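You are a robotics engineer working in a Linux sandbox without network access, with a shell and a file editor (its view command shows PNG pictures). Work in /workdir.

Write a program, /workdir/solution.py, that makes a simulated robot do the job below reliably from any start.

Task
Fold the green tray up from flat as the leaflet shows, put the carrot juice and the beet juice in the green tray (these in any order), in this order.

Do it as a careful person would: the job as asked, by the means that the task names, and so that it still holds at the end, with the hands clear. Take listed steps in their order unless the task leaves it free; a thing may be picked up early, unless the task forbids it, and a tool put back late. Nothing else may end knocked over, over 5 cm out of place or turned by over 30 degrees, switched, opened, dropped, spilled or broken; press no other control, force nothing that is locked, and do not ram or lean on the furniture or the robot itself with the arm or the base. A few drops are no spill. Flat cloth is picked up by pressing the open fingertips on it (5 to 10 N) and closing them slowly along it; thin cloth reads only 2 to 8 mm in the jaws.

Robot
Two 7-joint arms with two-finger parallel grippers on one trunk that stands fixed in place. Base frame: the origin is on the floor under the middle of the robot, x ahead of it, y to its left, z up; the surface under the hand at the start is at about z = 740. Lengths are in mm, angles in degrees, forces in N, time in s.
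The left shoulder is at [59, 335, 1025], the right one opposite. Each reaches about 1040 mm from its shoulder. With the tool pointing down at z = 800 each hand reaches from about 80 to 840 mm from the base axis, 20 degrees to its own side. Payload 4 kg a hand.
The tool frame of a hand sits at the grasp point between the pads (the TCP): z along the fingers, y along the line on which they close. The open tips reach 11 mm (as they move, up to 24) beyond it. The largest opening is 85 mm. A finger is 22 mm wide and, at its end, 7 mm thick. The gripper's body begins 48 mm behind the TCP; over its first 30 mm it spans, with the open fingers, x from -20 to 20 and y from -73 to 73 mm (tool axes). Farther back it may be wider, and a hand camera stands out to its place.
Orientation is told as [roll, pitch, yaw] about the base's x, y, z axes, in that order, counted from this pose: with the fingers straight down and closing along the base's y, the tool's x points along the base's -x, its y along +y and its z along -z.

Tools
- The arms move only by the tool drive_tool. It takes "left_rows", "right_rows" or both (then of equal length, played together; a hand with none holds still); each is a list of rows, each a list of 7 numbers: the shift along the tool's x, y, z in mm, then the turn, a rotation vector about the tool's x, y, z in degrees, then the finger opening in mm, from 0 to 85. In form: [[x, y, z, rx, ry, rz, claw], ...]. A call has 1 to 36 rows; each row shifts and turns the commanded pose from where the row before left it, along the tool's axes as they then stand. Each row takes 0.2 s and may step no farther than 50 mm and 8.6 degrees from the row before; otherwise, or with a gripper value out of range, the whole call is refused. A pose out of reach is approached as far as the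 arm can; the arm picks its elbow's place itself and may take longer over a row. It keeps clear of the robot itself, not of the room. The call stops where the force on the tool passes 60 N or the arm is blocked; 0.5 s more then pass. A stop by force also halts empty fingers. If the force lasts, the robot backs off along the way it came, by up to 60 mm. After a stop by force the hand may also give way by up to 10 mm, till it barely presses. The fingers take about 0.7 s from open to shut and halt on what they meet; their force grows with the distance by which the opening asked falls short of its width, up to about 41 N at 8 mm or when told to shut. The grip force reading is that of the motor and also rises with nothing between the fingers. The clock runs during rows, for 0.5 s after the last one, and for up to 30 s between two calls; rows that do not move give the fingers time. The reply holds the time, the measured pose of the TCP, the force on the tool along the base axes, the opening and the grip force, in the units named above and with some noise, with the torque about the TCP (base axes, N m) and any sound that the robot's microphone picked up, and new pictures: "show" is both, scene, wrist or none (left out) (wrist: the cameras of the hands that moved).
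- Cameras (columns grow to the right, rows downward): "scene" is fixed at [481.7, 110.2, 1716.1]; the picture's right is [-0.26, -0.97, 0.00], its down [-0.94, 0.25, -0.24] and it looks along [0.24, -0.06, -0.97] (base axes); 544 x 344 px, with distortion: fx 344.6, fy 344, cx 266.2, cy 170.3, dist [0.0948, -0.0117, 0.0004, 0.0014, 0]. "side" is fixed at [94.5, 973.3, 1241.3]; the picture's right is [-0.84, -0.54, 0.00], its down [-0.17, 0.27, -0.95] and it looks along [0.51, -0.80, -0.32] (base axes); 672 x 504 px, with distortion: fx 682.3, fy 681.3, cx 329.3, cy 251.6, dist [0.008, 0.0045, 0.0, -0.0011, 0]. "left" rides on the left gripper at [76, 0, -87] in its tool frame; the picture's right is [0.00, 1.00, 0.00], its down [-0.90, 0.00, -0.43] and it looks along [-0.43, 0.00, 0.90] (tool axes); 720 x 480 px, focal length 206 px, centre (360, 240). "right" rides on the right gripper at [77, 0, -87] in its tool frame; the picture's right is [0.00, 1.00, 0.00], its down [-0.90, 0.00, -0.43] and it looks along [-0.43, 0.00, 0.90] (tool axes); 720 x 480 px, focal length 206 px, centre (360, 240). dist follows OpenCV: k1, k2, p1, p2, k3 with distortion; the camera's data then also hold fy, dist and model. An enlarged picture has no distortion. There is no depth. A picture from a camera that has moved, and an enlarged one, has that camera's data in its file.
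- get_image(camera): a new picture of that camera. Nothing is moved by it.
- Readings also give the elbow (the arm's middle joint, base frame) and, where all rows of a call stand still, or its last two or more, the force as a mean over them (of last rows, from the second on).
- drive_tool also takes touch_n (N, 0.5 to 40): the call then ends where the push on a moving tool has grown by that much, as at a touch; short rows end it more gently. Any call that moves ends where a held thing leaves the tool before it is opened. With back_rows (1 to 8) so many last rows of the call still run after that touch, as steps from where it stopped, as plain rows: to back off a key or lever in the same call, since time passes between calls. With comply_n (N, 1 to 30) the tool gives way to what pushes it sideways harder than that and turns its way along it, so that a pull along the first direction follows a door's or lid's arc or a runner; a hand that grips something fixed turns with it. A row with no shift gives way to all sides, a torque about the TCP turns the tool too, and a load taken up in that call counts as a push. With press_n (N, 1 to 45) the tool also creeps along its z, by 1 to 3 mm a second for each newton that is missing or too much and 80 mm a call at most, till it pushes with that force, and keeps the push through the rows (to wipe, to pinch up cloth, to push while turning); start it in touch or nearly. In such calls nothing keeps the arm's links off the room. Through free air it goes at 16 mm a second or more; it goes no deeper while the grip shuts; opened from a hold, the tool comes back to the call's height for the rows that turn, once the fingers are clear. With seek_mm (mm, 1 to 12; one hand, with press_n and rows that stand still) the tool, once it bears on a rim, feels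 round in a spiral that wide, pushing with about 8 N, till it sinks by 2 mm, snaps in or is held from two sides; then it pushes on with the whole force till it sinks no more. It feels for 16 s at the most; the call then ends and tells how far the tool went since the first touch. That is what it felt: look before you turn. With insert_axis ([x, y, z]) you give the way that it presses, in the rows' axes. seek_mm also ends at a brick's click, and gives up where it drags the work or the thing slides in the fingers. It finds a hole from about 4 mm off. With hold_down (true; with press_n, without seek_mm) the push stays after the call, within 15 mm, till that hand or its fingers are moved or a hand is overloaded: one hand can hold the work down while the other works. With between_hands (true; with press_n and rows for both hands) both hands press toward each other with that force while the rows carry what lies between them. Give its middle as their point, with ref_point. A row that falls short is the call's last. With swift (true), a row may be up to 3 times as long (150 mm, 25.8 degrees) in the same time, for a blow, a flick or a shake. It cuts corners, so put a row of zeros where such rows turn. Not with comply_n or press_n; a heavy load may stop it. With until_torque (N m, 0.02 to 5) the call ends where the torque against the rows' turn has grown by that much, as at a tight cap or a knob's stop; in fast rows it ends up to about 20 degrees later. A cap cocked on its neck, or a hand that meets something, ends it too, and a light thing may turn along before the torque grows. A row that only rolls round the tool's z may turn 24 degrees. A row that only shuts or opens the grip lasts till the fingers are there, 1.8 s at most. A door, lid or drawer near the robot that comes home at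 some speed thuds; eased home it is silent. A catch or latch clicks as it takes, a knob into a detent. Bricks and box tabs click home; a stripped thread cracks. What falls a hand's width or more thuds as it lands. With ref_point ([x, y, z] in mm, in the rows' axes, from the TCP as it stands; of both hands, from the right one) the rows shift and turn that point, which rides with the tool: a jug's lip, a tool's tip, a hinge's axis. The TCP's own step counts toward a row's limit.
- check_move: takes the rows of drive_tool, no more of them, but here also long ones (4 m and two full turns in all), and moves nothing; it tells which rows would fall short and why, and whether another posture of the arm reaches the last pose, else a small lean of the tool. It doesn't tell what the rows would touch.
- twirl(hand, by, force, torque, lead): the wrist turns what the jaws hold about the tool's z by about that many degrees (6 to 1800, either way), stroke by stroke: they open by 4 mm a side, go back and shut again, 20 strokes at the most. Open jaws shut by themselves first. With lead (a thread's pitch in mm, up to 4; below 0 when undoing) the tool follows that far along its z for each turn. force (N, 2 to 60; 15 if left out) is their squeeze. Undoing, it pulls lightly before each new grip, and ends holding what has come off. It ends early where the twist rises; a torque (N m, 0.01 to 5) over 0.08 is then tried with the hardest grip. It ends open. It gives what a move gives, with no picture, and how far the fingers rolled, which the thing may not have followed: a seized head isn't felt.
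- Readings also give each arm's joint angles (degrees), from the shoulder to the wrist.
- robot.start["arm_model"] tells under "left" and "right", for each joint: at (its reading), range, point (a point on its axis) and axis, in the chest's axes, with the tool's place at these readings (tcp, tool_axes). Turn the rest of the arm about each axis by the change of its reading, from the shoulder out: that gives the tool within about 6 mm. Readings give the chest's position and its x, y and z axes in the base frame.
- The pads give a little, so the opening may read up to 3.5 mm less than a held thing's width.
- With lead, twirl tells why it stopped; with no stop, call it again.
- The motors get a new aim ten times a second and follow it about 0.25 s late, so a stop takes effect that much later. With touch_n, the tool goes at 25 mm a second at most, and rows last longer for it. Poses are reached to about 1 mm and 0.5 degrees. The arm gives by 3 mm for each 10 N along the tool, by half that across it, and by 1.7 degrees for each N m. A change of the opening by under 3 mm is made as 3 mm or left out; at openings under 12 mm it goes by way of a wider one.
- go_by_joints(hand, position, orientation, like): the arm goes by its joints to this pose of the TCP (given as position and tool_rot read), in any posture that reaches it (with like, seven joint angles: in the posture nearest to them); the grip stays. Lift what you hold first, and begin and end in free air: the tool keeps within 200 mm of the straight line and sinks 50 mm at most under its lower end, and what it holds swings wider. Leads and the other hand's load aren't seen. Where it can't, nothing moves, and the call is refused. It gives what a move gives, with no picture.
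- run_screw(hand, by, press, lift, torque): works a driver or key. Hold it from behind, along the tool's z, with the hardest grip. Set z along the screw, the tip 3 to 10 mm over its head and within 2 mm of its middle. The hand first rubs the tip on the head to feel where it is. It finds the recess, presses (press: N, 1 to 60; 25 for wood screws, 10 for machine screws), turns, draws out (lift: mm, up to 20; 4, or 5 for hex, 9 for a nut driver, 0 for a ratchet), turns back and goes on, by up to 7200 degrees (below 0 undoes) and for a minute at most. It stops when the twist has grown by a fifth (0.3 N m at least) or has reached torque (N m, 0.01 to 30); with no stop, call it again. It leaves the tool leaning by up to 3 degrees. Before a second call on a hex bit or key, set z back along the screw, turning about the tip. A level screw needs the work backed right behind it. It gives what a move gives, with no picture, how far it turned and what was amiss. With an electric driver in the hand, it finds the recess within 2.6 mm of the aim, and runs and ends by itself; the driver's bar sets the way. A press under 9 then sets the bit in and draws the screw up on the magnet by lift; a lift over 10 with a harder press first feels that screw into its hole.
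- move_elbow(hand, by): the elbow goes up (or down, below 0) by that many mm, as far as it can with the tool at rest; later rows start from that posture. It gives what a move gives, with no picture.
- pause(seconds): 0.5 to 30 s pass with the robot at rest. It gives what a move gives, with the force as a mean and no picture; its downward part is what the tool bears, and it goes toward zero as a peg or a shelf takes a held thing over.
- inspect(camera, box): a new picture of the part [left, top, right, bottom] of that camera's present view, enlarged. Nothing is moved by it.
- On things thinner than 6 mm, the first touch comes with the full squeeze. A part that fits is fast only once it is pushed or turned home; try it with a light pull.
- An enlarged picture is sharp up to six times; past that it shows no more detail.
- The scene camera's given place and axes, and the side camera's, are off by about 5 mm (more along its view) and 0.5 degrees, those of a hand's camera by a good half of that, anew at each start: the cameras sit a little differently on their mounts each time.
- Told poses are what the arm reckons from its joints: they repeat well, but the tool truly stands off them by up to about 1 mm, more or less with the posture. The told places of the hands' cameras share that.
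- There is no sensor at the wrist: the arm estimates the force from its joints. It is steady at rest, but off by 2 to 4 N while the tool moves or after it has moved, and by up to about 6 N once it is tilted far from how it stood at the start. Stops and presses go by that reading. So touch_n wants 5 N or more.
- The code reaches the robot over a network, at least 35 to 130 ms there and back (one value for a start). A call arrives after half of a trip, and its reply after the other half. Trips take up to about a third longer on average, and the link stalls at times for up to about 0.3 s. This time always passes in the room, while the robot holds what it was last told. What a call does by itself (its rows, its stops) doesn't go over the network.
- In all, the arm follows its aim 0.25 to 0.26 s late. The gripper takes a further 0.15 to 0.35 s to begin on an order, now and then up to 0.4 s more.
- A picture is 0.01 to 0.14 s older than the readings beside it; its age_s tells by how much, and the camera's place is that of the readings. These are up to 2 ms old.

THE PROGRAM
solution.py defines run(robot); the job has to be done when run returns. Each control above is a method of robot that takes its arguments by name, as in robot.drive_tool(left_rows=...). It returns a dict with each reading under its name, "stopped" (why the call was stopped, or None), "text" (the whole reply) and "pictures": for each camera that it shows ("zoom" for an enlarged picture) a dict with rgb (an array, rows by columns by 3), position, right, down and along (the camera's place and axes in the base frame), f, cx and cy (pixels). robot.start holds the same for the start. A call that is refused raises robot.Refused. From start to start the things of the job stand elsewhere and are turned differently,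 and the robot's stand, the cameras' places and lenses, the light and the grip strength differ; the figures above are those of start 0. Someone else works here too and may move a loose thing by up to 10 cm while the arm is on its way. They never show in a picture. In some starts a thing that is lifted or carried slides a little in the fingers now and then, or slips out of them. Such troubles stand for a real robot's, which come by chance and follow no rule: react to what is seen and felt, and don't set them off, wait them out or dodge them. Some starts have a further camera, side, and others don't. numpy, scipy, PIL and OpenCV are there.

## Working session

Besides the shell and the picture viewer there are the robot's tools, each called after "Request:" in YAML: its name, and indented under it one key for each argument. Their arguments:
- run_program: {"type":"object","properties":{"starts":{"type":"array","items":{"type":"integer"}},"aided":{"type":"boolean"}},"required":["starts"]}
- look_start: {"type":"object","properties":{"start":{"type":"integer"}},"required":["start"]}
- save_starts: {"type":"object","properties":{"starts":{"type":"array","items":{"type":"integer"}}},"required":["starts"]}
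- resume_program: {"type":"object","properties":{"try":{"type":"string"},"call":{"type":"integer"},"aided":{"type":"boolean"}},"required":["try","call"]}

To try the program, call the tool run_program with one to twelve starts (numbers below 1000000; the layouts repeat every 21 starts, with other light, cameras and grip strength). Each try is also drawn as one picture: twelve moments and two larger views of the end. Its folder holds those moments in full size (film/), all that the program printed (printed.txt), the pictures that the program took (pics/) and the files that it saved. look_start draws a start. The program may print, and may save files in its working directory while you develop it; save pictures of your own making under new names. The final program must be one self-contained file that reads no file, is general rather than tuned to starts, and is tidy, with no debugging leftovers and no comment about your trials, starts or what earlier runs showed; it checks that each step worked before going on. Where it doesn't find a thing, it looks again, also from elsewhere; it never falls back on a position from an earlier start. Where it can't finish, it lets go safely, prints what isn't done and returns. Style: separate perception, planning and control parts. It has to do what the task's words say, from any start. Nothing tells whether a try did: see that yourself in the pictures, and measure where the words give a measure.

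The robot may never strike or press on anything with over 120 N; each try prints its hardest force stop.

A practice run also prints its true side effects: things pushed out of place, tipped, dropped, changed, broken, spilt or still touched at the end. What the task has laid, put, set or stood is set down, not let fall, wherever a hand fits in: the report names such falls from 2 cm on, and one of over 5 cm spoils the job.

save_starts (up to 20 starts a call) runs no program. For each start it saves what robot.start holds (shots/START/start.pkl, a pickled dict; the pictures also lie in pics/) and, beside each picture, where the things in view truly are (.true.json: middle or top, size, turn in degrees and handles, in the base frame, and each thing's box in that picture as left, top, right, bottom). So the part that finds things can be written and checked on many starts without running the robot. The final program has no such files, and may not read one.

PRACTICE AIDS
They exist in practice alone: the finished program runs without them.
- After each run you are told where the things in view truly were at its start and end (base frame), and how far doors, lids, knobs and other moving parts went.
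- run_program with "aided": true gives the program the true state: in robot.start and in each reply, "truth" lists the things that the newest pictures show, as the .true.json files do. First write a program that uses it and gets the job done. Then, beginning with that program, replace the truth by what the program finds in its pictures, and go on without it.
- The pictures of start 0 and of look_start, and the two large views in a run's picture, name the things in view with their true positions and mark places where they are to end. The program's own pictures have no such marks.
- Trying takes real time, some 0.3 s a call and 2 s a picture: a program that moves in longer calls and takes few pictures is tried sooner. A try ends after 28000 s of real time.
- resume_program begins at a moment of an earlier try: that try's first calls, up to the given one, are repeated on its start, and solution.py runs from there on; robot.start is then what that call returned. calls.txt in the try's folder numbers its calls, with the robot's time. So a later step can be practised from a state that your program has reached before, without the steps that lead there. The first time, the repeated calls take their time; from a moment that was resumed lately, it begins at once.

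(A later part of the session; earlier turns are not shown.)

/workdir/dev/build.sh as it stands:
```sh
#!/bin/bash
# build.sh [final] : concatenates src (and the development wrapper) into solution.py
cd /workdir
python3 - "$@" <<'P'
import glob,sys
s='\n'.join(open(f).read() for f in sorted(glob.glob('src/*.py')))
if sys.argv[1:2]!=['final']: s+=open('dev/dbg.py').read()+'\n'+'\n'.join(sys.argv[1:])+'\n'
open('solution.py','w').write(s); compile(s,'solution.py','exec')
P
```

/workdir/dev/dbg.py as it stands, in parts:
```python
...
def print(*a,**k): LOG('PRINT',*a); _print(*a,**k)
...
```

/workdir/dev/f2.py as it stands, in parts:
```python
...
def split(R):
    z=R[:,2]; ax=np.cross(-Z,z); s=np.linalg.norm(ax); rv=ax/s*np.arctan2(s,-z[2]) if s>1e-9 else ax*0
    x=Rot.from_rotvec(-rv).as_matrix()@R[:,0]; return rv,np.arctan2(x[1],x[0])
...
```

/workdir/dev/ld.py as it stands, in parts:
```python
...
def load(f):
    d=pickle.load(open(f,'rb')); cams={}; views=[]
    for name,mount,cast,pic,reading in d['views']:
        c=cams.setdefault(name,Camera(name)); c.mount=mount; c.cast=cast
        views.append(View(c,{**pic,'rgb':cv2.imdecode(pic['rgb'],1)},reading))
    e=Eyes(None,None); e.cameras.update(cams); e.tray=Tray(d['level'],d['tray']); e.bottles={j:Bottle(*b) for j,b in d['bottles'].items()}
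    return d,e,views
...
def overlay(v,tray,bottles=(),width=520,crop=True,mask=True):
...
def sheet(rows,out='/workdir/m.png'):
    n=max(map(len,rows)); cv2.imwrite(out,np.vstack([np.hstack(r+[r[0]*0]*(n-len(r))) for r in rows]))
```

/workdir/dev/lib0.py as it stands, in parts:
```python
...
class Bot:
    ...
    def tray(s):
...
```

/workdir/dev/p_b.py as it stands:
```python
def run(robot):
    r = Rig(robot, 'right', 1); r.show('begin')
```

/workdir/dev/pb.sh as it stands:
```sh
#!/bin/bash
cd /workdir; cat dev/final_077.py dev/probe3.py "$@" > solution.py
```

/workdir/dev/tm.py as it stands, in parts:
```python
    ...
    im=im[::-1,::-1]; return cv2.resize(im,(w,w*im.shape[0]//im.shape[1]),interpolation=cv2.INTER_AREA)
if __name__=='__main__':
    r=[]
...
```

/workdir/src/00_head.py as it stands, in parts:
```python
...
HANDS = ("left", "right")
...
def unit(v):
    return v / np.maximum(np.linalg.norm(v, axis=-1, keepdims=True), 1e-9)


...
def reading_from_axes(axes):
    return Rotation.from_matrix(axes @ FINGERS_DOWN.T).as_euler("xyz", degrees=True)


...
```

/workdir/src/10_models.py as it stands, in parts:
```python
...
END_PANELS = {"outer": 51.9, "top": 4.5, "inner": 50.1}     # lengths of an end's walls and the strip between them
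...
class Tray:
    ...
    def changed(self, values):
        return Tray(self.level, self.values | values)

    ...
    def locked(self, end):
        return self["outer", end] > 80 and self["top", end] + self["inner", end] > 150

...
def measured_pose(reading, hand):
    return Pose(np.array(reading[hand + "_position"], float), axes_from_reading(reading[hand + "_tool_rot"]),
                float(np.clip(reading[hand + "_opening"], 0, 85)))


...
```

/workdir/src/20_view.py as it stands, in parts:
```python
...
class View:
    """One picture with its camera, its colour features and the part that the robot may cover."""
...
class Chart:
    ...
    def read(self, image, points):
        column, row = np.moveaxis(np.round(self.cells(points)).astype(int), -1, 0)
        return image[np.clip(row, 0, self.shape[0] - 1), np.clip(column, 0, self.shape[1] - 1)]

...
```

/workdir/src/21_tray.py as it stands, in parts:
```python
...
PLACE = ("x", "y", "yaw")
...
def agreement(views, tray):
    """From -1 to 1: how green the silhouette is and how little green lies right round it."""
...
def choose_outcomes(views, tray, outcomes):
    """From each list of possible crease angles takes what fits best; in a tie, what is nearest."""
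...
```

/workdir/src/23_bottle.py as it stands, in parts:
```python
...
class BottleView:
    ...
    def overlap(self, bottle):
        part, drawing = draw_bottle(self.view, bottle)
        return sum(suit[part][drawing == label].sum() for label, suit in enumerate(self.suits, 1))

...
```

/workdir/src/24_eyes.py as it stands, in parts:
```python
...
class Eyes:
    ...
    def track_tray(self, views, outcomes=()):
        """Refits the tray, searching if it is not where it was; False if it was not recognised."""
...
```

Request:
resume_program:
  try: "077_start80011"
  call: 286
  aided: true

```text
start 80011: the program ran to its end; ended at 517 s after 3 calls; force stops 0; side effects: gift is still touched; picture: runs/086_start80011/film.png
truly, at the start (base frame, mm): green tray middle [674.0, -51.0, 741.0], turned -76.0 degrees; carrot juice middle [856.0, 5.0, 806.0], turned 82.0 degrees; green tray inside top [678.0, -50.0, 742.0], turned -76.0 degrees; beet juice middle [811.0, -260.0, 806.0], turned 156.0 degrees; juicing bowl middle [640.0, -379.0, 776.0], turned 0.0 degrees; wiper cage middle [575.0, -513.0, 765.0], turned -90.0 degrees; green tray left front ear middle [569.0, 40.0, 741.0], turned to -0.0 degrees (shut 90.0, open 0.0); green tray left inner wall middle [633.0, 117.0, 741.0], turned to -0.0 degrees (shut 90.0, open 0.0); green tray left wall top middle [640.0, 90.0, 741.0], turned to -0.0 degrees (shut 90.0, open 0.0); green tray left outer wall middle [647.0, 63.0, 741.0], turned to 0.0 degrees (shut 90.0, open 0.0); cone strainer middle [706.0, -512.0, 768.0], turned -90.0 degrees; green tray right front ear middle [623.0, -179.0, 741.0], turned to -0.0 degrees (shut 90.0, open 0.0); green tray right inner wall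 middle [715.0, -219.0, 741.0], turned to -0.0 degrees (shut 90.0, open 0.0); green tray front wall middle [594.0, -70.0, 741.0], turned to -0.0 degrees (shut 90.0, open 0.0); green tray left back ear middle [726.0, 78.0, 741.0], turned to 0.0 degrees (shut 90.0, open 0.0); green tray right wall top middle [709.0, -192.0, 741.0], turned to -0.0 degrees (shut 90.0, open 0.0)
truly, at the end (base frame, mm): green tray middle [555.0, -75.0, 741.0], turned -93.0 degrees; carrot juice middle [856.0, 5.0, 806.0], turned 82.0 degrees; green tray inside top [559.0, -75.0, 742.0], turned -93.0 degrees; beet juice middle [811.0, -260.0, 806.0], turned 156.0 degrees; green tray left inner wall middle [559.0, 11.0, 768.0], turned to 90.7 degrees (shut 90.0, open 0.0); green tray left outer wall middle [559.0, 16.0, 767.0], turned to 89.4 degrees (shut 90.0, open 0.0); green tray left wall top middle [559.0, 14.0, 793.0], turned to 88.5 degrees (shut 90.0, open 0.0); green tray left front ear middle [526.0, 15.0, 767.0], turned to 89.5 degrees (shut 90.0, open 0.0); green tray right wall top middle [551.0, -164.0, 793.0], turned to 83.0 degrees (shut 90.0, open 0.0); green tray back wall middle [612.0, -78.0, 767.0], turned to 87.3 degrees (shut 90.0, open 0.0); green tray front wall middle [498.0, -72.0, 767.0], turned to 87.3 degrees (shut 90.0, open 0.0); green tray right inner wall middle [551.0, -161.0, 768.0], turned to 96.1 degrees (shut 90.0, open 0.0); green tray right outer wall middle [550.0, -166.0, 767.0], turned to 89.5 degrees (shut 90.0, open 0.0); green tray right back ear middle [583.0, -165.0, 767.0], turned to 89.5 degrees (shut 90.0, open 0.0); green tray right front ear middle [518.0, -162.0, 767.0], turned to 89.5 degrees (shut 90.0, open 0.0); juicing bowl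 middle [640.0, -379.0, 776.0], turned 0.0 degrees
truly, parts that move: green tray left front ear turns from 90 (shut) to 0 (open) degrees: -0 at the start, -0 to 89.5 on the way, 89.5 at the end; green tray left inner wall turns from 90 (shut) to 0 (open) degrees: -0 at the start, -0 to 90.7 on the way, 90.7 at the end; green tray left wall top turns from 90 (shut) to 0 (open) degrees: -0 at the start, -0 to 88.5 on the way, 88.5 at the end; green tray left outer wall turns from 90 (shut) to 0 (open) degrees: 0 at the start, 0 to 89.4 on the way, 89.4 at the end; green tray right front ear turns from 90 (shut) to 0 (open) degrees: -0 at the start, -0 to 89.8 on the way, 89.5 at the end; green tray right inner wall turns from 90 (shut) to 0 (open) degrees: -0 at the start, -0 to 105.9 on the way, 96.1 at the end; green tray front wall turns from 90 (shut) to 0 (open) degrees: -0 at the start, -0 to 87.3 on the way, 87.3 at the end; green tray left back ear turns from 90 (shut) to 0 (open) degrees: 0 at the start, 0 to 0 on the way, 0 at the end
start heard: [] 517.0
tray [555. -75. -93.] cam [ 0. -1. -0.] holder 21.0
begin [85.5  1.7 90.5] op21.2 g 0.1 F [-0.8  1.2 -1.4] [89.5, 83.0, 96.1] 268.6 inner [86.1  0.5 28. ]
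```

Request:
resume_program:
  try: "077_start80011"
  call: 296
  aided: true

```text
start 80011: the program ran to its end; ended at 533 s after 3 calls; force stops 0; side effects: gift is still touched; picture: runs/087_start80011/film.png
truly, at the start (base frame, mm): green tray middle [674.0, -51.0, 741.0], turned -76.0 degrees; carrot juice middle [856.0, 5.0, 806.0], turned 82.0 degrees; green tray inside top [678.0, -50.0, 742.0], turned -76.0 degrees; beet juice middle [811.0, -260.0, 806.0], turned 156.0 degrees; juicing bowl middle [640.0, -379.0, 776.0], turned 0.0 degrees; wiper cage middle [575.0, -513.0, 765.0], turned -90.0 degrees; green tray left front ear middle [569.0, 40.0, 741.0], turned to -0.0 degrees (shut 90.0, open 0.0); green tray left inner wall middle [633.0, 117.0, 741.0], turned to -0.0 degrees (shut 90.0, open 0.0); green tray left wall top middle [640.0, 90.0, 741.0], turned to -0.0 degrees (shut 90.0, open 0.0); green tray left outer wall middle [647.0, 63.0, 741.0], turned to 0.0 degrees (shut 90.0, open 0.0); cone strainer middle [706.0, -512.0, 768.0], turned -90.0 degrees; green tray right front ear middle [623.0, -179.0, 741.0], turned to -0.0 degrees (shut 90.0, open 0.0); green tray right inner wall middle [715.0, -219.0, 741.0], turned to -0.0 degrees (shut 90.0, open 0.0); green tray front wall middle [594.0, -70.0, 741.0], turned to -0.0 degrees (shut 90.0, open 0.0); green tray left back ear middle [726.0, 78.0, 741.0], turned to 0.0 degrees (shut 90.0, open 0.0); green tray right wall top middle [709.0, -192.0, 741.0], turned to -0.0 degrees (shut 90.0, open 0.0)
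truly, at the end (base frame, mm): green tray middle [555.0, -75.0, 741.0], turned -93.0 degrees; carrot juice middle [856.0, 5.0, 806.0], turned 82.0 degrees; green tray inside top [559.0, -75.0, 742.0], turned -93.0 degrees; beet juice middle [811.0, -260.0, 806.0], turned 156.0 degrees; green tray right wall top middle [551.0, -164.0, 793.0], turned to 85.9 degrees (shut 90.0, open 0.0); green tray left inner wall middle [559.0, 11.0, 768.0], turned to 90.7 degrees (shut 90.0, open 0.0); green tray right inner wall middle [551.0, -161.0, 768.0], turned to 93.3 degrees (shut 90.0, open 0.0); green tray right outer wall middle [551.0, -166.0, 767.0], turned to 89.4 degrees (shut 90.0, open 0.0); green tray left outer wall middle [559.0, 16.0, 767.0], turned to 89.4 degrees (shut 90.0, open 0.0); green tray left wall top middle [559.0, 14.0, 793.0], turned to 88.6 degrees (shut 90.0, open 0.0); green tray right back ear middle [583.0, -165.0, 767.0], turned to 89.5 degrees (shut 90.0, open 0.0); green tray left front ear middle [527.0, 15.0, 767.0], turned to 89.5 degrees (shut 90.0, open 0.0); green tray right front ear middle [518.0, -162.0, 767.0], turned to 89.5 degrees (shut 90.0, open 0.0); green tray back wall middle [612.0, -78.0, 767.0], turned to 87.3 degrees (shut 90.0, open 0.0); green tray front wall middle [498.0, -72.0, 767.0], turned to 87.3 degrees (shut 90.0, open 0.0); juicing bowl middle [640.0, -379.0, 776.0], turned 0.0 degrees
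truly, parts that move: green tray left front ear turns from 90 (shut) to 0 (open) degrees: -0 at the start, -0 to 89.5 on the way, 89.5 at the end; green tray left inner wall turns from 90 (shut) to 0 (open) degrees: -0 at the start, -0 to 90.7 on the way, 90.7 at the end; green tray left wall top turns from 90 (shut) to 0 (open) degrees: -0 at the start, -0 to 88.6 on the way, 88.6 at the end; green tray left outer wall turns from 90 (shut) to 0 (open) degrees: 0 at the start, 0 to 89.4 on the way, 89.4 at the end; green tray right front ear turns from 90 (shut) to 0 (open) degrees: -0 at the start, -0 to 90.2 on the way, 89.5 at the end; green tray right inner wall turns from 90 (shut) to 0 (open) degrees: -0 at the start, -0 to 95.8 on the way, 93.3 at the end; green tray front wall turns from 90 (shut) to 0 (open) degrees: -0 at the start, -0 to 87.3 on the way, 87.3 at the end; green tray left back ear turns from 90 (shut) to 0 (open) degrees: 0 at the start, 0 to 0 on the way, 0 at the end
start heard: [] 532.6
tray [555. -75. -93.] cam [ 0. -1.  0.] holder 20.9
begin [90.8  0.9 50.4] op44.5 g 0.1 F [ 0.6  1.5 -0.9] [89.4, 85.9, 93.3] 268.6 inner [86.1  0.5 28. ]
```

```bash
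cd /workdir && dev/build.sh "Job.fill=lambda s:None" && cat dev/t_track.py dev/ld.py; python3 - <<'P'
import glob,os
# how often was a lock step repeated?  count the calls between looks that have the length of a lock step
for d in sorted(glob.glob('/workdir/runs/0[4-8]*_start[5-9]????')):
    try: L=[l.split() for l in open(d+'/calls.txt') if l[0].isdigit()]
    except: continue
    if not L or int(L[0][0])>1: continue
    t=[0]+[float(l[1]) for l in L]; k=0
    for i in range(2,len(L)-6):
        dt=[t[j+1]-t[j] for j in range(i,i+7)]
        if all(l[-1]=='drive_tool' for l in L[i:i+7]) and 3.1<dt[0]<3.9 and 3.1<dt[1]<3.8 and all(1.0<x<1.4 for x in dt[2:6]): k+=1
    if k: print(os.path.basename(d),k,len(L))
P
```

```text
exec(open('/workdir/dev/ld.py').read())
import multiprocessing as mp
if len(sys.argv)>1 and sys.argv[1].endswith('.py'): exec(open(sys.argv.pop(1)).read())
def one(f):
    d,e,views=load(f); g=d['truth'].get('green tray')
    if not g: return None
    t0=time.time(); prior=e.tray; ok=e.track_tray(views,d.get('outcomes',())); t=e.tray
    true=np.array([*g['centre'][:2],(g['yaw']+180)%180-180]); err=t.place-true; err[:2]=t.axes[:2,:2].T@err[:2]
    e0=prior.place-true; e0[:2]=t.axes[:2,:2].T@e0[:2]
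    ang={n:(t[k],d['truth']['green tray '+n]['now']) for k,n in NAMES.items() if 'green tray '+n in d['truth']}
    return f,ok,agreement(views,t),err,e0,ang,time.time()-t0,len(views),bool(d.get('outcomes'))
fs=[f for a in sys.argv[1:] for f in sorted(glob.glob(a))]
with mp.Pool(8) as p: R=[r for r in p.map(one,fs) if r]
short=lambda n:''.join(w[0] for w in n.split()).upper()
import collections
by=collections.defaultdict(list)
for r in R: by[r[0].split('/')[-2]].append(r)
allerr=[]
for run,rs in by.items():
    bias=np.median([r[3] for r in rs],0); print(run,'bias',bias,'n',len(rs))
    for f,ok,ag,err,e0,ang,dt,nv,oc in rs:
        allerr.append(err-bias)
        bad=[f'{short(n)}={a:.0f}/{b:.0f}' for n,(a,b) in ang.items() if abs(a-b)>(5 if n.endswith(('front wall','back wall')) else 14 if 'ear' in n or 'outer' in n else 999)]
        if not ok or ag<.85 or np.abs(err-bias)[:2].max()>1.8 or abs(err[2])>1 or bad: print('  ',f[-17:-9],'O' if oc else ' ',nv,ok,f'{ag:.2f}',err-bias,'prior',e0-bias,*bad)
allerr=np.array(allerr); print('rms',np.sqrt((allerr**2).mean(0)).round(2).tolist(),'max',np.abs(allerr).max(0),'time',np.mean([r[6] for r in R]).round(2))
import pickle,json,glob,time,sys
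exec(''.join(open(f).read() for f in sorted(glob.glob('/workdir/src/*.py'))))
np.set_printoptions(precision=1,suppress=True,linewidth=200)
NAMES={('wall',-1):'front wall',('wall',1):'back wall'}
for su,e in((-1,'left'),(1,'right')):
    NAMES.update({('ear',su,-1):e+' front ear',('ear',su,1):e+' back ear',('outer',su):e+' outer wall',('top',su):e+' wall top',('inner',su):e+' inner wall'})
def load(f):
    d=pickle.load(open(f,'rb')); cams={}; views=[]
    for name,mount,cast,pic,reading in d['views']:
        c=cams.setdefault(name,Camera(name)); c.mount=mount; c.cast=cast
        views.append(View(c,{**pic,'rgb':cv2.imdecode(pic['rgb'],1)},reading))
    e=Eyes(None,None); e.cameras.update(cams); e.tray=Tray(d['level'],d['tray']); e.bottles={j:Bottle(*b) for j,b in d['bottles'].items()}
    return d,e,views
def truth_tray(d,tray):
    return tray.changed({k:d['truth']['green tray '+n]['now'] for k,n in NAMES.items() if 'green tray '+n in d['truth']})
def overlay(v,tray,bottles=(),width=520,crop=True,mask=True):
    im=v.picture['rgb'][...,::-1].copy()
    pts=v.pixels(np.vstack(tray.outlines())); H,W=v.shape
    lo,hi=(np.clip(pts.min(0)-30,0,[W-50,H-50]),np.clip(pts.max(0)+30,50,[W,H])) if crop else (np.zeros(2),np.array([W,H]))
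    c=(lo+hi)/2; half=max((hi-lo)[0],(hi-lo)[1]*1.5)/2; k=width/2/half; size=(width,width*2//3)
    M=np.array([[k,0,width/2-c[0]*k],[0,k,size[1]/2-c[1]*k]]); im=cv2.warpAffine(im,M,size,flags=cv2.INTER_CUBIC)
    tf=lambda p:fixed_point(p*k+M[:,2])
    if mask:
        for cnt in cv2.findContours(v.hidden.astype(np.uint8),cv2.RETR_LIST,cv2.CHAIN_APPROX_SIMPLE)[0]: cv2.polylines(im,[tf(cnt[:,0].astype(float))],True,(0,0,255),1,shift=4)
        for o in tray.outlines(): cv2.polylines(im,[tf(v.pixels(o))],True,(0,255,255),1,cv2.LINE_AA,shift=4)
        for b in bottles:
            for p in b.surfaces().values(): cv2.polylines(im,[cv2.convexHull(tf(v.pixels(p)))],True,(255,255,0),1,cv2.LINE_AA,shift=4)
    return im
def sheet(rows,out='/workdir/m.png'):
    n=max(map(len,rows)); cv2.imwrite(out,np.vstack([np.hstack(r+[r[0]*0]*(n-len(r))) for r in rows]))
077_start80011 1 401
080_start80011 1 308
083_start80020 2 478
083_start80021 3 447
084_start80021 3 360
```

```bash
cd /workdir && dev/pb.sh dev/p_b.py
```

```text
(no output)
```

Request:
resume_program:
  try: "077_start80011"
  call: 302
  aided: true

```text
start 80011: the program ran to its end; ended at 542 s after 3 calls; force stops 0; side effects: gift is still touched; gift right side is still touched; gift right inner is still touched; picture: runs/088_start80011/film.png
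truly, at the start (base frame, mm): green tray middle [674.0, -51.0, 741.0], turned -76.0 degrees; carrot juice middle [856.0, 5.0, 806.0], turned 82.0 degrees; green tray inside top [678.0, -50.0, 742.0], turned -76.0 degrees; beet juice middle [811.0, -260.0, 806.0], turned 156.0 degrees; juicing bowl middle [640.0, -379.0, 776.0], turned 0.0 degrees; wiper cage middle [575.0, -513.0, 765.0], turned -90.0 degrees; green tray left front ear middle [569.0, 40.0, 741.0], turned to -0.0 degrees (shut 90.0, open 0.0); green tray left inner wall middle [633.0, 117.0, 741.0], turned to -0.0 degrees (shut 90.0, open 0.0); green tray left wall top middle [640.0, 90.0, 741.0], turned to -0.0 degrees (shut 90.0, open 0.0); green tray left outer wall middle [647.0, 63.0, 741.0], turned to 0.0 degrees (shut 90.0, open 0.0); cone strainer middle [706.0, -512.0, 768.0], turned -90.0 degrees; green tray right front ear middle [623.0, -179.0, 741.0], turned to -0.0 degrees (shut 90.0, open 0.0); green tray right inner wall middle [715.0, -219.0, 741.0], turned to -0.0 degrees (shut 90.0, open 0.0); green tray front wall middle [594.0, -70.0, 741.0], turned to -0.0 degrees (shut 90.0, open 0.0); green tray left back ear middle [726.0, 78.0, 741.0], turned to 0.0 degrees (shut 90.0, open 0.0); green tray right wall top middle [709.0, -192.0, 741.0], turned to -0.0 degrees (shut 90.0, open 0.0)
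truly, at the end (base frame, mm): green tray middle [555.0, -75.0, 741.0], turned -93.0 degrees; carrot juice middle [856.0, 5.0, 806.0], turned 82.0 degrees; green tray inside top [559.0, -75.0, 742.0], turned -93.0 degrees; beet juice middle [811.0, -260.0, 806.0], turned 156.0 degrees; green tray right inner wall middle [551.0, -161.0, 768.0], turned to 92.6 degrees (shut 90.0, open 0.0); green tray right outer wall middle [550.0, -166.0, 767.0], turned to 90.4 degrees (shut 90.0, open 0.0); green tray right wall top middle [551.0, -163.0, 793.0], turned to 87.9 degrees (shut 90.0, open 0.0); green tray right back ear middle [582.0, -165.0, 766.0], turned to 89.8 degrees (shut 90.0, open 0.0); green tray right front ear middle [519.0, -162.0, 766.0], turned to 89.8 degrees (shut 90.0, open 0.0); green tray left inner wall middle [559.0, 11.0, 768.0], turned to 90.7 degrees (shut 90.0, open 0.0); green tray left outer wall middle [559.0, 16.0, 767.0], turned to 89.5 degrees (shut 90.0, open 0.0); green tray left wall top middle [559.0, 14.0, 793.0], turned to 88.6 degrees (shut 90.0, open 0.0); green tray left front ear middle [527.0, 15.0, 766.0], turned to 89.5 degrees (shut 90.0, open 0.0); green tray back wall middle [611.0, -78.0, 767.0], turned to 89.3 degrees (shut 90.0, open 0.0); green tray front wall middle [499.0, -72.0, 767.0], turned to 89.3 degrees (shut 90.0, open 0.0); juicing bowl middle [640.0, -379.0, 776.0], turned 0.0 degrees
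truly, parts that move: green tray left front ear turns from 90 (shut) to 0 (open) degrees: -0 at the start, -0 to 89.5 on the way, 89.5 at the end; green tray left inner wall turns from 90 (shut) to 0 (open) degrees: -0 at the start, -0 to 90.7 on the way, 90.7 at the end; green tray left wall top turns from 90 (shut) to 0 (open) degrees: -0 at the start, -0 to 88.6 on the way, 88.6 at the end; green tray left outer wall turns from 90 (shut) to 0 (open) degrees: 0 at the start, 0 to 89.5 on the way, 89.5 at the end; green tray right front ear turns from 90 (shut) to 0 (open) degrees: -0 at the start, -0 to 90 on the way, 89.8 at the end; green tray right inner wall turns from 90 (shut) to 0 (open) degrees: -0 at the start, -0 to 93.3 on the way, 92.6 at the end; green tray front wall turns from 90 (shut) to 0 (open) degrees: -0 at the start, -0 to 89.3 on the way, 89.3 at the end; green tray left back ear turns from 90 (shut) to 0 (open) degrees: 0 at the start, 0 to 0 on the way, 0 at the end
start heard: [] 541.6
tray [555. -75. -93.] cam [ 0. -1.  0.] holder 20.5
begin [88.8  0.5 11.7] op6.5 g 29.1 F [ 5.9  2.5 -4.7] [90.4, 87.9, 92.6] 270.9 inner [86.1  0.5 28. ]
```

```bash
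cd /workdir && dev/build.sh "Job.fill=lambda s:None"
```

```text
(no output)
```

Request:
run_program:
  starts: [80020,80021]
  aided: true

```text
start 80020: the program ran to its end; ended at 603 s after 340 calls; force stops 0; side effects: none; picture: runs/089_start80020/film.png
truly, at the start (base frame, mm): green tray middle [659.0, -50.0, 741.0], turned -62.0 degrees; carrot juice middle [886.0, 129.0, 806.0], turned -114.0 degrees; green tray inside top [662.0, -48.0, 742.0], turned -62.0 degrees; beet juice middle [891.0, -93.0, 806.0], turned -107.0 degrees; green tray left inner wall middle [577.0, 103.0, 741.0], turned to -0.0 degrees (shut 90.0, open 0.0); green tray left wall top middle [590.0, 78.0, 741.0], turned to -0.0 degrees (shut 90.0, open 0.0); green tray left outer wall middle [603.0, 53.0, 741.0], turned to 0.0 degrees (shut 90.0, open 0.0); green tray front wall middle [587.0, -89.0, 741.0], turned to -0.0 degrees (shut 90.0, open 0.0); green tray left front ear middle [535.0, 11.0, 741.0], turned to -0.0 degrees (shut 90.0, open 0.0); green tray left back ear middle [676.0, 88.0, 741.0], turned to 0.0 degrees (shut 90.0, open 0.0); green tray right front ear middle [642.0, -187.0, 741.0], turned to -0.0 degrees (shut 90.0, open 0.0); green tray right outer wall middle [714.0, -153.0, 741.0], turned to 0.0 degrees (shut 90.0, open 0.0); juicing bowl middle [690.0, -329.0, 776.0], turned 0.0 degrees; green tray right wall top middle [728.0, -178.0, 741.0], turned to -0.0 degrees (shut 90.0, open 0.0)
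truly, at the end (base frame, mm): green tray middle [599.0, 58.0, 741.0], turned -94.0 degrees; carrot juice middle [886.0, 129.0, 806.0], turned -114.0 degrees; green tray inside top [603.0, 58.0, 742.0], turned -94.0 degrees; beet juice middle [891.0, -93.0, 806.0], turned -107.0 degrees; green tray left wall top middle [605.0, 147.0, 793.0], turned to 88.4 degrees (shut 90.0, open 0.0); green tray left front ear middle [573.0, 149.0, 766.0], turned to 89.5 degrees (shut 90.0, open 0.0); wiper cage middle [625.0, -463.0, 765.0], turned -90.0 degrees; green tray left outer wall middle [605.0, 149.0, 767.0], turned to 89.5 degrees (shut 90.0, open 0.0); green tray left inner wall middle [605.0, 144.0, 768.0], turned to 90.8 degrees (shut 90.0, open 0.0); green tray left back ear middle [637.0, 145.0, 766.0], turned to 89.5 degrees (shut 90.0, open 0.0); juicing bowl middle [690.0, -329.0, 776.0], turned 0.0 degrees; green tray front wall middle [543.0, 62.0, 767.0], turned to 89.4 degrees (shut 90.0, open 0.0); green tray right wall top middle [593.0, -30.0, 793.0], turned to 88.5 degrees (shut 90.0, open 0.0); green tray right front ear middle [561.0, -28.0, 766.0], turned to 89.5 degrees (shut 90.0, open 0.0); green tray right outer wall middle [593.0, -32.0, 767.0], turned to 89.5 degrees (shut 90.0, open 0.0); green tray right inner wall middle [593.0, -27.0, 768.0], turned to 90.7 degrees (shut 90.0, open 0.0)
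truly, parts that move: green tray left inner wall turns from 90 (shut) to 0 (open) degrees: -0 at the start, -0 to 105 on the way, 90.8 at the end; green tray left wall top turns from 90 (shut) to 0 (open) degrees: -0 at the start, -0 to 102.7 on the way, 88.4 at the end; green tray left outer wall turns from 90 (shut) to 0 (open) degrees: 0 at the start, 0 to 90.5 on the way, 89.5 at the end; green tray front wall turns from 90 (shut) to 0 (open) degrees: -0 at the start, -0.1 to 164.7 on the way, 89.4 at the end; green tray left front ear turns from 90 (shut) to 0 (open) degrees: -0 at the start, -76 to 162.3 on the way, 89.5 at the end; green tray left back ear turns from 90 (shut) to 0 (open) degrees: 0 at the start, -74.2 to 160.5 on the way, 89.5 at the end; green tray right front ear turns from 90 (shut) to 0 (open) degrees: -0 at the start, -76 to 169.1 on the way, 89.5 at the end; green tray right outer wall turns from 90 (shut) to 0 (open) degrees: 0 at the start, 0 to 90.5 on the way, 89.5 at the end
Not done: put the carrot juice in the tray; put the beet juice in the tray.

start 80021: the program ran to its end; ended at 580 s after 337 calls; force stops 0; side effects: none; picture: runs/089_start80021/film.png
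truly, at the start (base frame, mm): green tray middle [672.0, 39.0, 741.0], turned -87.0 degrees; carrot juice middle [824.0, 71.0, 806.0], turned 3.0 degrees; green tray inside top [676.0, 39.0, 742.0], turned -87.0 degrees; beet juice middle [854.0, -51.0, 806.0], turned 92.0 degrees; green tray left front ear middle [586.0, 147.0, 741.0], turned to -0.0 degrees (shut 90.0, open 0.0); green tray right front ear middle [597.0, -78.0, 741.0], turned to -0.0 degrees (shut 90.0, open 0.0); juicing bowl middle [640.0, -329.0, 776.0], turned 0.0 degrees; green tray left inner wall middle [663.0, 212.0, 741.0], turned to -0.0 degrees (shut 90.0, open 0.0); green tray right inner wall middle [681.0, -134.0, 741.0], turned to -0.0 degrees (shut 90.0, open 0.0); green tray left wall top middle [664.0, 184.0, 741.0], turned to -0.0 degrees (shut 90.0, open 0.0); green tray right wall top middle [679.0, -106.0, 741.0], turned to -0.0 degrees (shut 90.0, open 0.0); green tray left outer wall middle [666.0, 156.0, 741.0], turned to 0.0 degrees (shut 90.0, open 0.0); green tray right outer wall middle [678.0, -78.0, 741.0], turned to 0.0 degrees (shut 90.0, open 0.0); green tray front wall middle [590.0, 35.0, 741.0], turned to -0.0 degrees (shut 90.0, open 0.0); wiper cage middle [575.0, -463.0, 765.0], turned -90.0 degrees; green tray right back ear middle [758.0, -70.0, 741.0], turned to 0.0 degrees (shut 90.0, open 0.0)
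truly, at the end (base frame, mm): green tray middle [557.0, 84.0, 741.0], turned -91.0 degrees; carrot juice middle [824.0, 71.0, 806.0], turned 3.0 degrees; green tray inside top [561.0, 84.0, 742.0], turned -91.0 degrees; beet juice middle [854.0, -51.0, 806.0], turned 92.0 degrees; green tray left wall top middle [559.0, 173.0, 793.0], turned to 89.0 degrees (shut 90.0, open 0.0); green tray left front ear middle [527.0, 173.0, 766.0], turned to 89.5 degrees (shut 90.0, open 0.0); wiper cage middle [575.0, -463.0, 765.0], turned -90.0 degrees; green tray left outer wall middle [559.0, 175.0, 767.0], turned to 89.5 degrees (shut 90.0, open 0.0); green tray left inner wall middle [559.0, 170.0, 768.0], turned to 90.2 degrees (shut 90.0, open 0.0); green tray left back ear middle [590.0, 172.0, 765.0], turned to 89.5 degrees (shut 90.0, open 0.0); juicing bowl middle [640.0, -329.0, 776.0], turned 0.0 degrees; green tray front wall middle [500.0, 85.0, 767.0], turned to 89.4 degrees (shut 90.0, open 0.0); green tray back wall middle [612.0, 83.0, 767.0], turned to 90.6 degrees (shut 90.0, open 0.0); cone strainer middle [706.0, -462.0, 768.0], turned -90.0 degrees; green tray right wall top middle [555.0, -5.0, 793.0], turned to 88.6 degrees (shut 90.0, open 0.0); green tray right front ear middle [523.0, -4.0, 766.0], turned to 89.5 degrees (shut 90.0, open 0.0)
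truly, parts that move: green tray left front ear turns from 90 (shut) to 0 (open) degrees: -0 at the start, -75.4 to 159 on the way, 89.5 at the end; green tray right front ear turns from 90 (shut) to 0 (open) degrees: -0 at the start, -75.4 to 172 on the way, 89.5 at the end; green tray left inner wall turns from 90 (shut) to 0 (open) degrees: -0 at the start, -0 to 106.4 on the way, 90.2 at the end; green tray right inner wall turns from 90 (shut) to 0 (open) degrees: -0 at the start, -0 to 108.2 on the way, 90.6 at the end; green tray left wall top turns from 90 (shut) to 0 (open) degrees: -0 at the start, -0.1 to 102.7 on the way, 89 at the end; green tray right wall top turns from 90 (shut) to 0 (open) degrees: -0 at the start, -0 to 104.2 on the way, 88.6 at the end; green tray left outer wall turns from 90 (shut) to 0 (open) degrees: 0 at the start, 0 to 90.5 on the way, 89.5 at the end; green tray right outer wall turns from 90 (shut) to 0 (open) degrees: 0 at the start, 0 to 90.5 on the way, 89.5 at the end
Not done: put the carrot juice in the tray; put the beet juice in the tray.
```

```bash
cd /workdir && grep -h -A3 "lock the\|seat the" runs/089_start8002[01]/log.txt | grep -v "^--" | cut -c1-170; dev/pb.sh dev/p_b.py
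```

```text
[243|449] lock the left end l [ 0 -1]  m14
[260|474]  tray 0.99 [598.7  60.6 -93.7] err[-0.3  0.6  0.3] LFE=90/90 LBE=90/90 LOW=90/90 LWT=87/83 LIW=92/96
[260|474] seat the left end l [ 0 -1]  m14
[267|488]   TEXT heard: click, click
[272|490]  tray 0.99 [598.6  60.6 -93.8] err[-0.4  0.6  0.2] LWT=87/88 LIW=92/91
[272|490] raise the right end r [-1  0]  m14
[303|541] lock the right end r [ 0 -1]  m14
[321|572]  tray 0.99 [599.   57.6 -93.8] err[ 0.  -0.4  0.2] ROW=90/90 RWT=87/73 RIW=92/106
[321|572] seat the right end r [ 0 -1]  m14
[328|588]   TEXT heard: click, click
[333|591]  tray 0.95 [599.   57.2 -94.5] err[-0.  -0.8 -0.5] BW=88/89 RWT=87/88 RIW=92/91
[336|598]   STOP stopped in row 3 (left hand): the held thing left the tool; the commanded pose is now the 
[227|407] lock the left end l [ 0 -1]  m14
[244|432]  tray 0.98 [557.1  86.1 -91.3] err[ 0.1  1.1 -0.3] LFE=90/90 LBE=90/90 LOW=90/90 LWT=87/83 LIW=92/96
[244|432] seat the left end l [ 0 -1]  m14
[251|445]   TEXT heard: click, click
[256|449]  tray 0.98 [555.9  86.7 -91.2] err[-1.1  1.7 -0.2] LWT=87/89 LIW=92/90
[256|449] square the far wall r [ 0 -1]  m14
[300|521] lock the right end r [ 0 -1]  m14
[318|549]  tray 0.93 [556.9  84.9 -91.5] err[-0.1  0.9 -0.5] RBE=90/90 ROW=90/90 RWT=87/73 RIW=92/106
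[318|549] seat the right end r [ 0 -1]  m14
[325|564]   TEXT heard: click, click
[330|567]  tray 0.91 [558.8  84.7 -91.5] err[ 1.8  0.7 -0.5] RWT=87/89 RIW=92/91
[333|574]   STOP stopped in row 3 (left hand): the held thing left the tool; the commanded pose is now the 
```

Request:
resume_program:
  try: "077_start80011"
  call: 303
  aided: true

```text
start 80011: the program ran to its end; ended at 544 s after 3 calls; force stops 0; side effects: gift is still touched; picture: runs/090_start80011/film.png
truly, at the start (base frame, mm): green tray middle [674.0, -51.0, 741.0], turned -76.0 degrees; carrot juice middle [856.0, 5.0, 806.0], turned 82.0 degrees; green tray inside top [678.0, -50.0, 742.0], turned -76.0 degrees; beet juice middle [811.0, -260.0, 806.0], turned 156.0 degrees; juicing bowl middle [640.0, -379.0, 776.0], turned 0.0 degrees; wiper cage middle [575.0, -513.0, 765.0], turned -90.0 degrees; green tray left front ear middle [569.0, 40.0, 741.0], turned to -0.0 degrees (shut 90.0, open 0.0); green tray left inner wall middle [633.0, 117.0, 741.0], turned to -0.0 degrees (shut 90.0, open 0.0); green tray left wall top middle [640.0, 90.0, 741.0], turned to -0.0 degrees (shut 90.0, open 0.0); green tray left outer wall middle [647.0, 63.0, 741.0], turned to 0.0 degrees (shut 90.0, open 0.0); cone strainer middle [706.0, -512.0, 768.0], turned -90.0 degrees; green tray right front ear middle [623.0, -179.0, 741.0], turned to -0.0 degrees (shut 90.0, open 0.0); green tray right inner wall middle [715.0, -219.0, 741.0], turned to -0.0 degrees (shut 90.0, open 0.0); green tray front wall middle [594.0, -70.0, 741.0], turned to -0.0 degrees (shut 90.0, open 0.0); green tray left back ear middle [726.0, 78.0, 741.0], turned to 0.0 degrees (shut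 90.0, open 0.0); green tray right wall top middle [709.0, -192.0, 741.0], turned to -0.0 degrees (shut 90.0, open 0.0)
truly, at the end (base frame, mm): green tray middle [555.0, -75.0, 741.0], turned -93.0 degrees; carrot juice middle [856.0, 5.0, 806.0], turned 82.0 degrees; green tray inside top [559.0, -75.0, 742.0], turned -93.0 degrees; beet juice middle [811.0, -260.0, 806.0], turned 156.0 degrees; green tray left inner wall middle [559.0, 11.0, 768.0], turned to 90.7 degrees (shut 90.0, open 0.0); green tray left outer wall middle [559.0, 16.0, 767.0], turned to 89.5 degrees (shut 90.0, open 0.0); green tray left wall top middle [559.0, 14.0, 793.0], turned to 88.6 degrees (shut 90.0, open 0.0); green tray left front ear middle [527.0, 15.0, 766.0], turned to 89.5 degrees (shut 90.0, open 0.0); green tray right wall top middle [551.0, -164.0, 793.0], turned to 87.9 degrees (shut 90.0, open 0.0); green tray back wall middle [611.0, -78.0, 767.0], turned to 89.3 degrees (shut 90.0, open 0.0); green tray front wall middle [499.0, -72.0, 767.0], turned to 89.3 degrees (shut 90.0, open 0.0); green tray right inner wall middle [551.0, -161.0, 768.0], turned to 92.6 degrees (shut 90.0, open 0.0); green tray right outer wall middle [550.0, -166.0, 767.0], turned to 89.5 degrees (shut 90.0, open 0.0); green tray right back ear middle [582.0, -165.0, 766.0], turned to 89.5 degrees (shut 90.0, open 0.0); green tray right front ear middle [519.0, -162.0, 766.0], turned to 89.5 degrees (shut 90.0, open 0.0); juicing bowl middle [640.0, -379.0, 776.0], turned 0.0 degrees
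truly, parts that move: green tray left front ear turns from 90 (shut) to 0 (open) degrees: -0 at the start, -0 to 89.5 on the way, 89.5 at the end; green tray left inner wall turns from 90 (shut) to 0 (open) degrees: -0 at the start, -0 to 90.7 on the way, 90.7 at the end; green tray left wall top turns from 90 (shut) to 0 (open) degrees: -0 at the start, -0 to 88.6 on the way, 88.6 at the end; green tray left outer wall turns from 90 (shut) to 0 (open) degrees: 0 at the start, 0 to 89.5 on the way, 89.5 at the end; green tray right front ear turns from 90 (shut) to 0 (open) degrees: -0 at the start, -0 to 89.8 on the way, 89.5 at the end; green tray right inner wall turns from 90 (shut) to 0 (open) degrees: -0 at the start, -0 to 92.6 on the way, 92.6 at the end; green tray front wall turns from 90 (shut) to 0 (open) degrees: -0 at the start, -0 to 89.3 on the way, 89.3 at the end; green tray left back ear turns from 90 (shut) to 0 (open) degrees: 0 at the start, 0 to 0 on the way, 0 at the end
start heard: [] 544.3
tray [555. -75. -93.] cam [ 0. -1.  0.] holder 21.0
begin [85.4  1.1 89.9] op21.2 g 0.1 F [-0.3 -1.2 -1.2] [89.5, 87.9, 92.6] 270.0 inner [86.1  0.5 28. ]
```

```bash
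cd /workdir && ls runs/089_start80021/*.pkl | tail -12; cat runs/083_start80021/pics/269_left.json; echo; cat runs/083_start80021/pics/268_zoom.json; echo; ls runs/083_start80020/pics | grep png | tail -62 | tr '\n' ' '; echo;  ls runs/077_start80011/pics | grep png | tail -42 | tr '\n' ' '; ls runs/089_start80020/*.pkl | tail -8
```

```text
runs/089_start80021/look_204_tray.pkl
runs/089_start80021/look_216_tray.pkl
runs/089_start80021/look_227_tray.pkl
runs/089_start80021/look_244_tray.pkl
runs/089_start80021/look_256_tray.pkl
runs/089_start80021/look_265_tray.pkl
runs/089_start80021/look_273_tray.pkl
runs/089_start80021/look_283_tray.pkl
runs/089_start80021/look_300_tray.pkl
runs/089_start80021/look_318_tray.pkl
runs/089_start80021/look_330_tray.pkl
runs/089_start80021/table.pkl
{"position": [532.2, 153.2, 1035.3], "right": [0.0326, 0.9995, -0.0019], "down": [0.9013, -0.0286, 0.4322], "along": [0.4319, -0.0158, -0.9018], "f": 206.3, "cx": 360.0, "cy": 240.0, "age_s": 0.038}
{"position": [515.2, -15.5, 1709.7], "right": [-0.0838, -0.9965, 0.0], "down": [-0.9772, 0.0822, -0.1956], "along": [0.1949, -0.0164, -0.9807], "f": 595.5, "cx": 334.9, "cy": 151.6, "age_s": 0.019}
236_left.png 237_right.png 247_zoom.png 248_left.png 249_right.png 265_zoom.png 266_left.png 267_right.png 278_zoom.png 279_left.png 280_right.png 296_zoom.png 297_left.png 298_right.png 308_zoom.png 309_left.png 310_right.png 319_zoom.png 320_left.png 326_zoom.png 327_left.png 328_right.png 342_zoom.png 343_left.png 344_right.png 361_zoom.png 362_left.png 363_right.png 379_zoom.png 380_left.png 381_right.png 398_zoom.png 399_left.png 400_right.png 416_zoom.png 417_left.png 418_right.png 431_zoom.png 432_left.png 433_right.png 444_zoom.png 445_left.png 446_right.png 459_zoom.png 460_left.png 461_right.png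 468_scene.png 472_zoom.png 473_left.png 475_zoom.png 476_left.png 482_zoom.png 483_right.png 492_scene.png 495_left.png 501_zoom.png 502_right.png 504_zoom.png 505_right.png 516_scene.png 519_left.png 524_right.png 
261_right.png 272_zoom.png 273_left.png 274_right.png 283_zoom.png 284_left.png 290_zoom.png 291_left.png 292_right.png 306_zoom.png 307_left.png 308_right.png 328_zoom.png 329_left.png 330_right.png 346_zoom.png 347_left.png 348_right.png 360_zoom.png 361_left.png 362_right.png 374_zoom.png 375_left.png 376_right.png 389_zoom.png 390_left.png 391_right.png 398_scene.png 402_zoom.png 403_left.png 405_zoom.png 406_left.png 412_zoom.png 413_right.png 422_scene.png 426_zoom.png 427_right.png 429_zoom.png 430_right.png 436_zoom.png 437_left.png 445_scene.png runs/089_start80020/look_260_tray.pkl
runs/089_start80020/look_272_tray.pkl
runs/089_start80020/look_280_tray.pkl
runs/089_start80020/look_288_tray.pkl
runs/089_start80020/look_303_tray.pkl
runs/089_start80020/look_321_tray.pkl
runs/089_start80020/look_333_tray.pkl
runs/089_start80020/table.pkl
```

```bash
cd /workdir && cat > dev/t_lock.py <<'E'
exec(open('/workdir/dev/ld.py').read())
from PIL import Image
def pic(run,name):
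    j=json.load(open(f'/workdir/runs/{run}/pics/{name}.json')); p={k:(np.array(v) if isinstance(v,list) else v) for k,v in j.items()}
    p['rgb']=np.array(Image.open(f'/workdir/runs/{run}/pics/{name}.png').convert('RGB')); return p
def rebuild(run,n,ref,place):
    """views of a final run's look n, with mounts and elbows from a dev look"""
    d,e,vs=load('/workdir/runs/'+ref); reading=dict(d['views'][0][4]); P={'scene':pic(run,f'{n}_zoom'),'left':pic(run,f'{n+1}_left'),'right':pic(run,f'{n+2}_right')}
    for h in HANDS:
        p=P[h]; y=p['right']; x=-.9*p['down']-.43*p['along']; x=unit(x-y*(x@y)); A=np.column_stack([x,y,np.cross(x,y)])
        pt=p['position']-A@[76.5,0,-87]; reading[h+'_elbow']=np.array(reading[h+'_elbow'])+(pt-reading[h+'_position'])/2
        reading[h+'_position']=pt; reading[h+'_tool_rot']=reading_from_axes(A)
    e.tray=e.tray.changed(dict(zip(PLACE,place)))
    return d,e,[View(e.cameras[k],p,reading) for k,p in P.items()]
CASES=[('083_start80021',n,'089_start80021/look_244_tray.pkl',(552.5,82,-92),-1) for n in (268,286,306,324)]+[('083_start80020',n,'089_start80020/look_321_tray.pkl',(602,68,-94),1) for n in (361,379,398,416)]
if __name__=='__main__':
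    rows=[]
    for run,n,ref,place,end in CASES:
        d,e,views=rebuild(run,n,ref,place); oc=d['outcomes']
        if n==268 or n==361: print('prior',[e.tray[k,end] for k in END_PANELS],[round(e.tray['wall',s]) for s in(-1,1)],[round(e.tray['ear',end,s]) for s in(-1,1)])
        t1=choose_outcomes(views,e.tray,oc)
        sc=sorted([(overlap(views,e.tray.changed(c)),tuple(c.values())) for c in oc[0]],reverse=True)
        ok=e.track_tray(views,oc); t=e.tray
        print(run,n,ok,f'{agreement(views,t):.2f}',t.place,np.array([t[k,end] for k in END_PANELS]),t.locked(end),'first',[t1[k,end] for k in END_PANELS],[(int(s-sc[0][0]),c) for s,c in sc[:5]],int(sc[0][0]-sc[-1][0]))
        if n in(268,361): rows.append([overlay(v,t) for v in views])
    sheet(rows)
E
python3 dev/t_lock.py
```

```text
prior [89.5, 87.0, 92.0] [87, 85] [88, 90]
083_start80021 268 True 0.99 [552.   81.6 -91.8] [88.2 33.8 69.9] False first [90, 35, 70] [(0, (90, 35, 70)), (-49, (90, 10, 10)), (-49, (90, 28, 2)), (-415, (90, 80, 10)), (-439, (90, 83, 96))] 9939
083_start80021 286 True 0.98 [550.8  81.4 -91.7] [87.4 31.7 68.9] False first [90, 35, 70] [(0, (90, 35, 70)), (-50, (90, 10, 10)), (-59, (90, 28, 2)), (-457, (90, 80, 10)), (-482, (90, 83, 96))] 9761
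083_start80021 306 True 0.98 [551.6  81.3 -91.8] [87.9 33.5 69.7] False first [90, 35, 70] [(0, (90, 35, 70)), (-69, (90, 10, 10)), (-77, (90, 28, 2)), (-342, (90, 80, 10)), (-364, (90, 83, 96))] 9271
083_start80021 324 True 0.98 [552.8  82.  -91.9] [89.2 34.3 70. ] False first [90, 35, 70] [(0, (90, 35, 70)), (-76, (90, 28, 2)), (-77, (90, 10, 10)), (-330, (90, 80, 10)), (-365, (90, 83, 96))] 9502
prior [89.5, 87.0, 92.0] [87, 87] [90, 93]
083_start80020 361 True 0.99 [602.8  67.8 -94.1] [89.5 87.  92. ] True first [90, 83, 96] [(0, (90, 35, 70)), (-48, (90, 10, 10)), (-57, (90, 28, 2)), (-199, (90, 80, 10)), (-200, (90, 83, 96))] 9928
083_start80020 379 True 0.95 [603.1  67.6 -93.4] [89.5 87.  92. ] True first [90, 83, 96] [(0, (90, 35, 70)), (-48, (90, 83, 96)), (-52, (90, 80, 10)), (-64, (90, 10, 10)), (-71, (90, 28, 2))] 10101
083_start80020 398 True 0.94 [601.   67.1 -93.9] [89.5 87.  92. ] True first [90, 83, 96] [(0, (90, 35, 70)), (-58, (90, 10, 10)), (-75, (90, 80, 10)), (-78, (90, 28, 2)), (-97, (90, 83, 96))] 10050
083_start80020 416 True 0.93 [601.2  67.4 -93.8] [89.5 87.  92. ] True first [90, 83, 96] [(0, (90, 35, 70)), (-18, (90, 80, 10)), (-37, (90, 83, 96)), (-66, (90, 10, 10)), (-77, (90, 28, 2))] 10201
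```

```bash
cd /workdir && cat > dev/t_states.py <<'E'
import pickle,glob,collections,multiprocessing as mp
def one(f):
    try: d=pickle.load(open(f,'rb'))
    except Exception: return []
    T=d.get('truth') or {}; out=[]
    if not d.get('outcomes'): return []
    for e in('left','right'):
        try: a=tuple(round(T[f'green tray {e} {k}']['now']) for k in('outer wall','wall top','inner wall'))
        except KeyError: continue
        out.append((a,f))
    return out
if __name__=='__main__':
    fs=glob.glob('/workdir/runs/*/look_*_tray.pkl'); print(len(fs))
    with mp.Pool(8) as p: R=[x for r in p.map(one,fs,20) for x in r]
    C=collections.defaultdict(list)
    for a,f in R: C[tuple(int(round(x/8)*8) for x in a)].append(f)
    for k in sorted(C):
        if k[0]>=32: print(k,len(C[k]),sorted(C[k])[-1][14:])
E
python3 dev/t_states.py; grep -h "OW=[0-9]*/[4-9][0-9]" runs/0[0-6]*/log.txt runs/0[0-4]*/printed.txt 2>/dev/null | grep -o "[LR]OW=[0-9]*/[4-8][0-9] .*" | grep -v "OW=[0-9]*/8[89]" | cut -c1-60 | sort | uniq -c | sort -rn | head -30
```

```text
1576
(32, 16, 0) 10 074_start103/look_352_tray.pkl
(32, 24, 0) 4 037_start49/look_203_tray.pkl
(40, 0, 0) 81 089_start80020/look_243_tray.pkl
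(40, 8, 0) 25 089_start80021/look_227_tray.pkl
(40, 8, 8) 2 035_start33/look_366_tray.pkl
(40, 16, 0) 4 074_start120/look_341_tray.pkl
(40, 40, 24) 1 029_start16/look_215_tray.pkl
(40, 40, 40) 1 029_start16/look_237_tray.pkl
(48, 0, 0) 1 089_start80021/look_300_tray.pkl
(48, 32, 32) 1 029_start16/look_422_tray.pkl
(48, 32, 64) 12 032_start2/look_026_tray.pkl
(48, 32, 72) 5 032_start2/look_128_tray.pkl
(48, 40, 40) 8 029_start16/look_405_tray.pkl
(48, 40, 56) 1 029_start16/look_337_tray.pkl
(48, 48, 0) 1 031_start2/look_156_tray.pkl
(48, 56, 32) 7 028_start8/look_004_tray.pkl
(56, 32, 64) 1 029_start0/look_246_tray.pkl
(56, 32, 72) 6 030_start2/look_150_tray.pkl
(56, 40, 64) 2 029_start16/look_371_tray.pkl
(56, 40, 72) 3 029_start16/look_422_tray.pkl
(64, 16, 64) 1 029_start0/look_268_tray.pkl
(64, 16, 72) 2 029_start9/look_369_tray.pkl
(64, 40, 40) 1 029_start16/look_259_tray.pkl
(72, 16, 72) 1 029_start9/look_389_tray.pkl
(72, 24, 48) 1 029_start0/look_285_tray.pkl
(80, 16, 48) 1 029_start0/look_302_tray.pkl
(88, 16, 48) 1 029_start0/look_319_tray.pkl
(88, 72, 104) 9 089_start80021/look_318_tray.pkl
(88, 80, 96) 104 089_start80021/look_244_tray.pkl
(88, 88, 88) 119 089_start80021/look_330_tray.pkl
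(88, 88, 96) 24 074_start120/look_286_tray.pkl
      3 ROW=36/41 RWT=5/1 RIW=5/1
      2 LOW=39/42 LWT=4/1 RFE=85/86 RBE=83/78
      2 LOW=36/41 LWT=5/1 LIW=4/1
      2 LOW=35/41 LWT=4/1
      1 ROW=51/52 RWT=88/59 RIW=91/34
      1 ROW=47/47 RWT=72/59
      1 ROW=47/46 RWT=58/59 RIW=54/34 real 400s cpu 11s
      1 ROW=37/43 RWT=21/7 RIW=-5/1
      1 ROW=37/42 RWT=5/1 RIW=5/1
      1 ROW=37/40 RWT=20/6 RIW=-6/9
      1 ROW=36/42 RWT=6/1 RIW=6/1
      1 ROW=36/41 RWT=5/4 RIW=4/1
      1 ROW=36/41 RWT=5/1 RIW=4/1
      1 ROW=36/40 RWT=19/6 RIW=-7/8
      1 ROW=35/42 RWT=5/1 RIW=5/1
      1 ROW=35/41 RWT=7/1 RIW=6/1
      1 ROW=35/41 RWT=6/1 RIW=6/1
      1 ROW=35/41 RWT=5/1 RIW=5/1
      1 ROW=35/41 RWT=4/1 RIW=4/1
      1 ROW=34/41 RWT=8/1 RIW=7/1
      1 ROW=34/41 RWT=6/1 RIW=5/1
      1 ROW=34/40 RWT=22/8 RIW=-4/1
      1 ROW=30/41 RWT=6/1 RIW=6/1
      1 ROW=0/43 RWT=0/39 RIW=0/25
      1 LOW=85/87 LWT=92/22 LIW=92/61 RFE=79/74 RBE=88/81 real 846s 
      1 LOW=78/81 LWT=90/18
      1 LOW=67/71 LWT=42/19 LIW=49/70 RFE=83/80 RBE=85/79 real 1025s
      1 LOW=67/71 LWT=42/19 LIW=49/70
      1 LOW=67/70 LWT=90/25 LIW=92/49
      1 LOW=61/65 LWT=46/17 LIW=42/70
```

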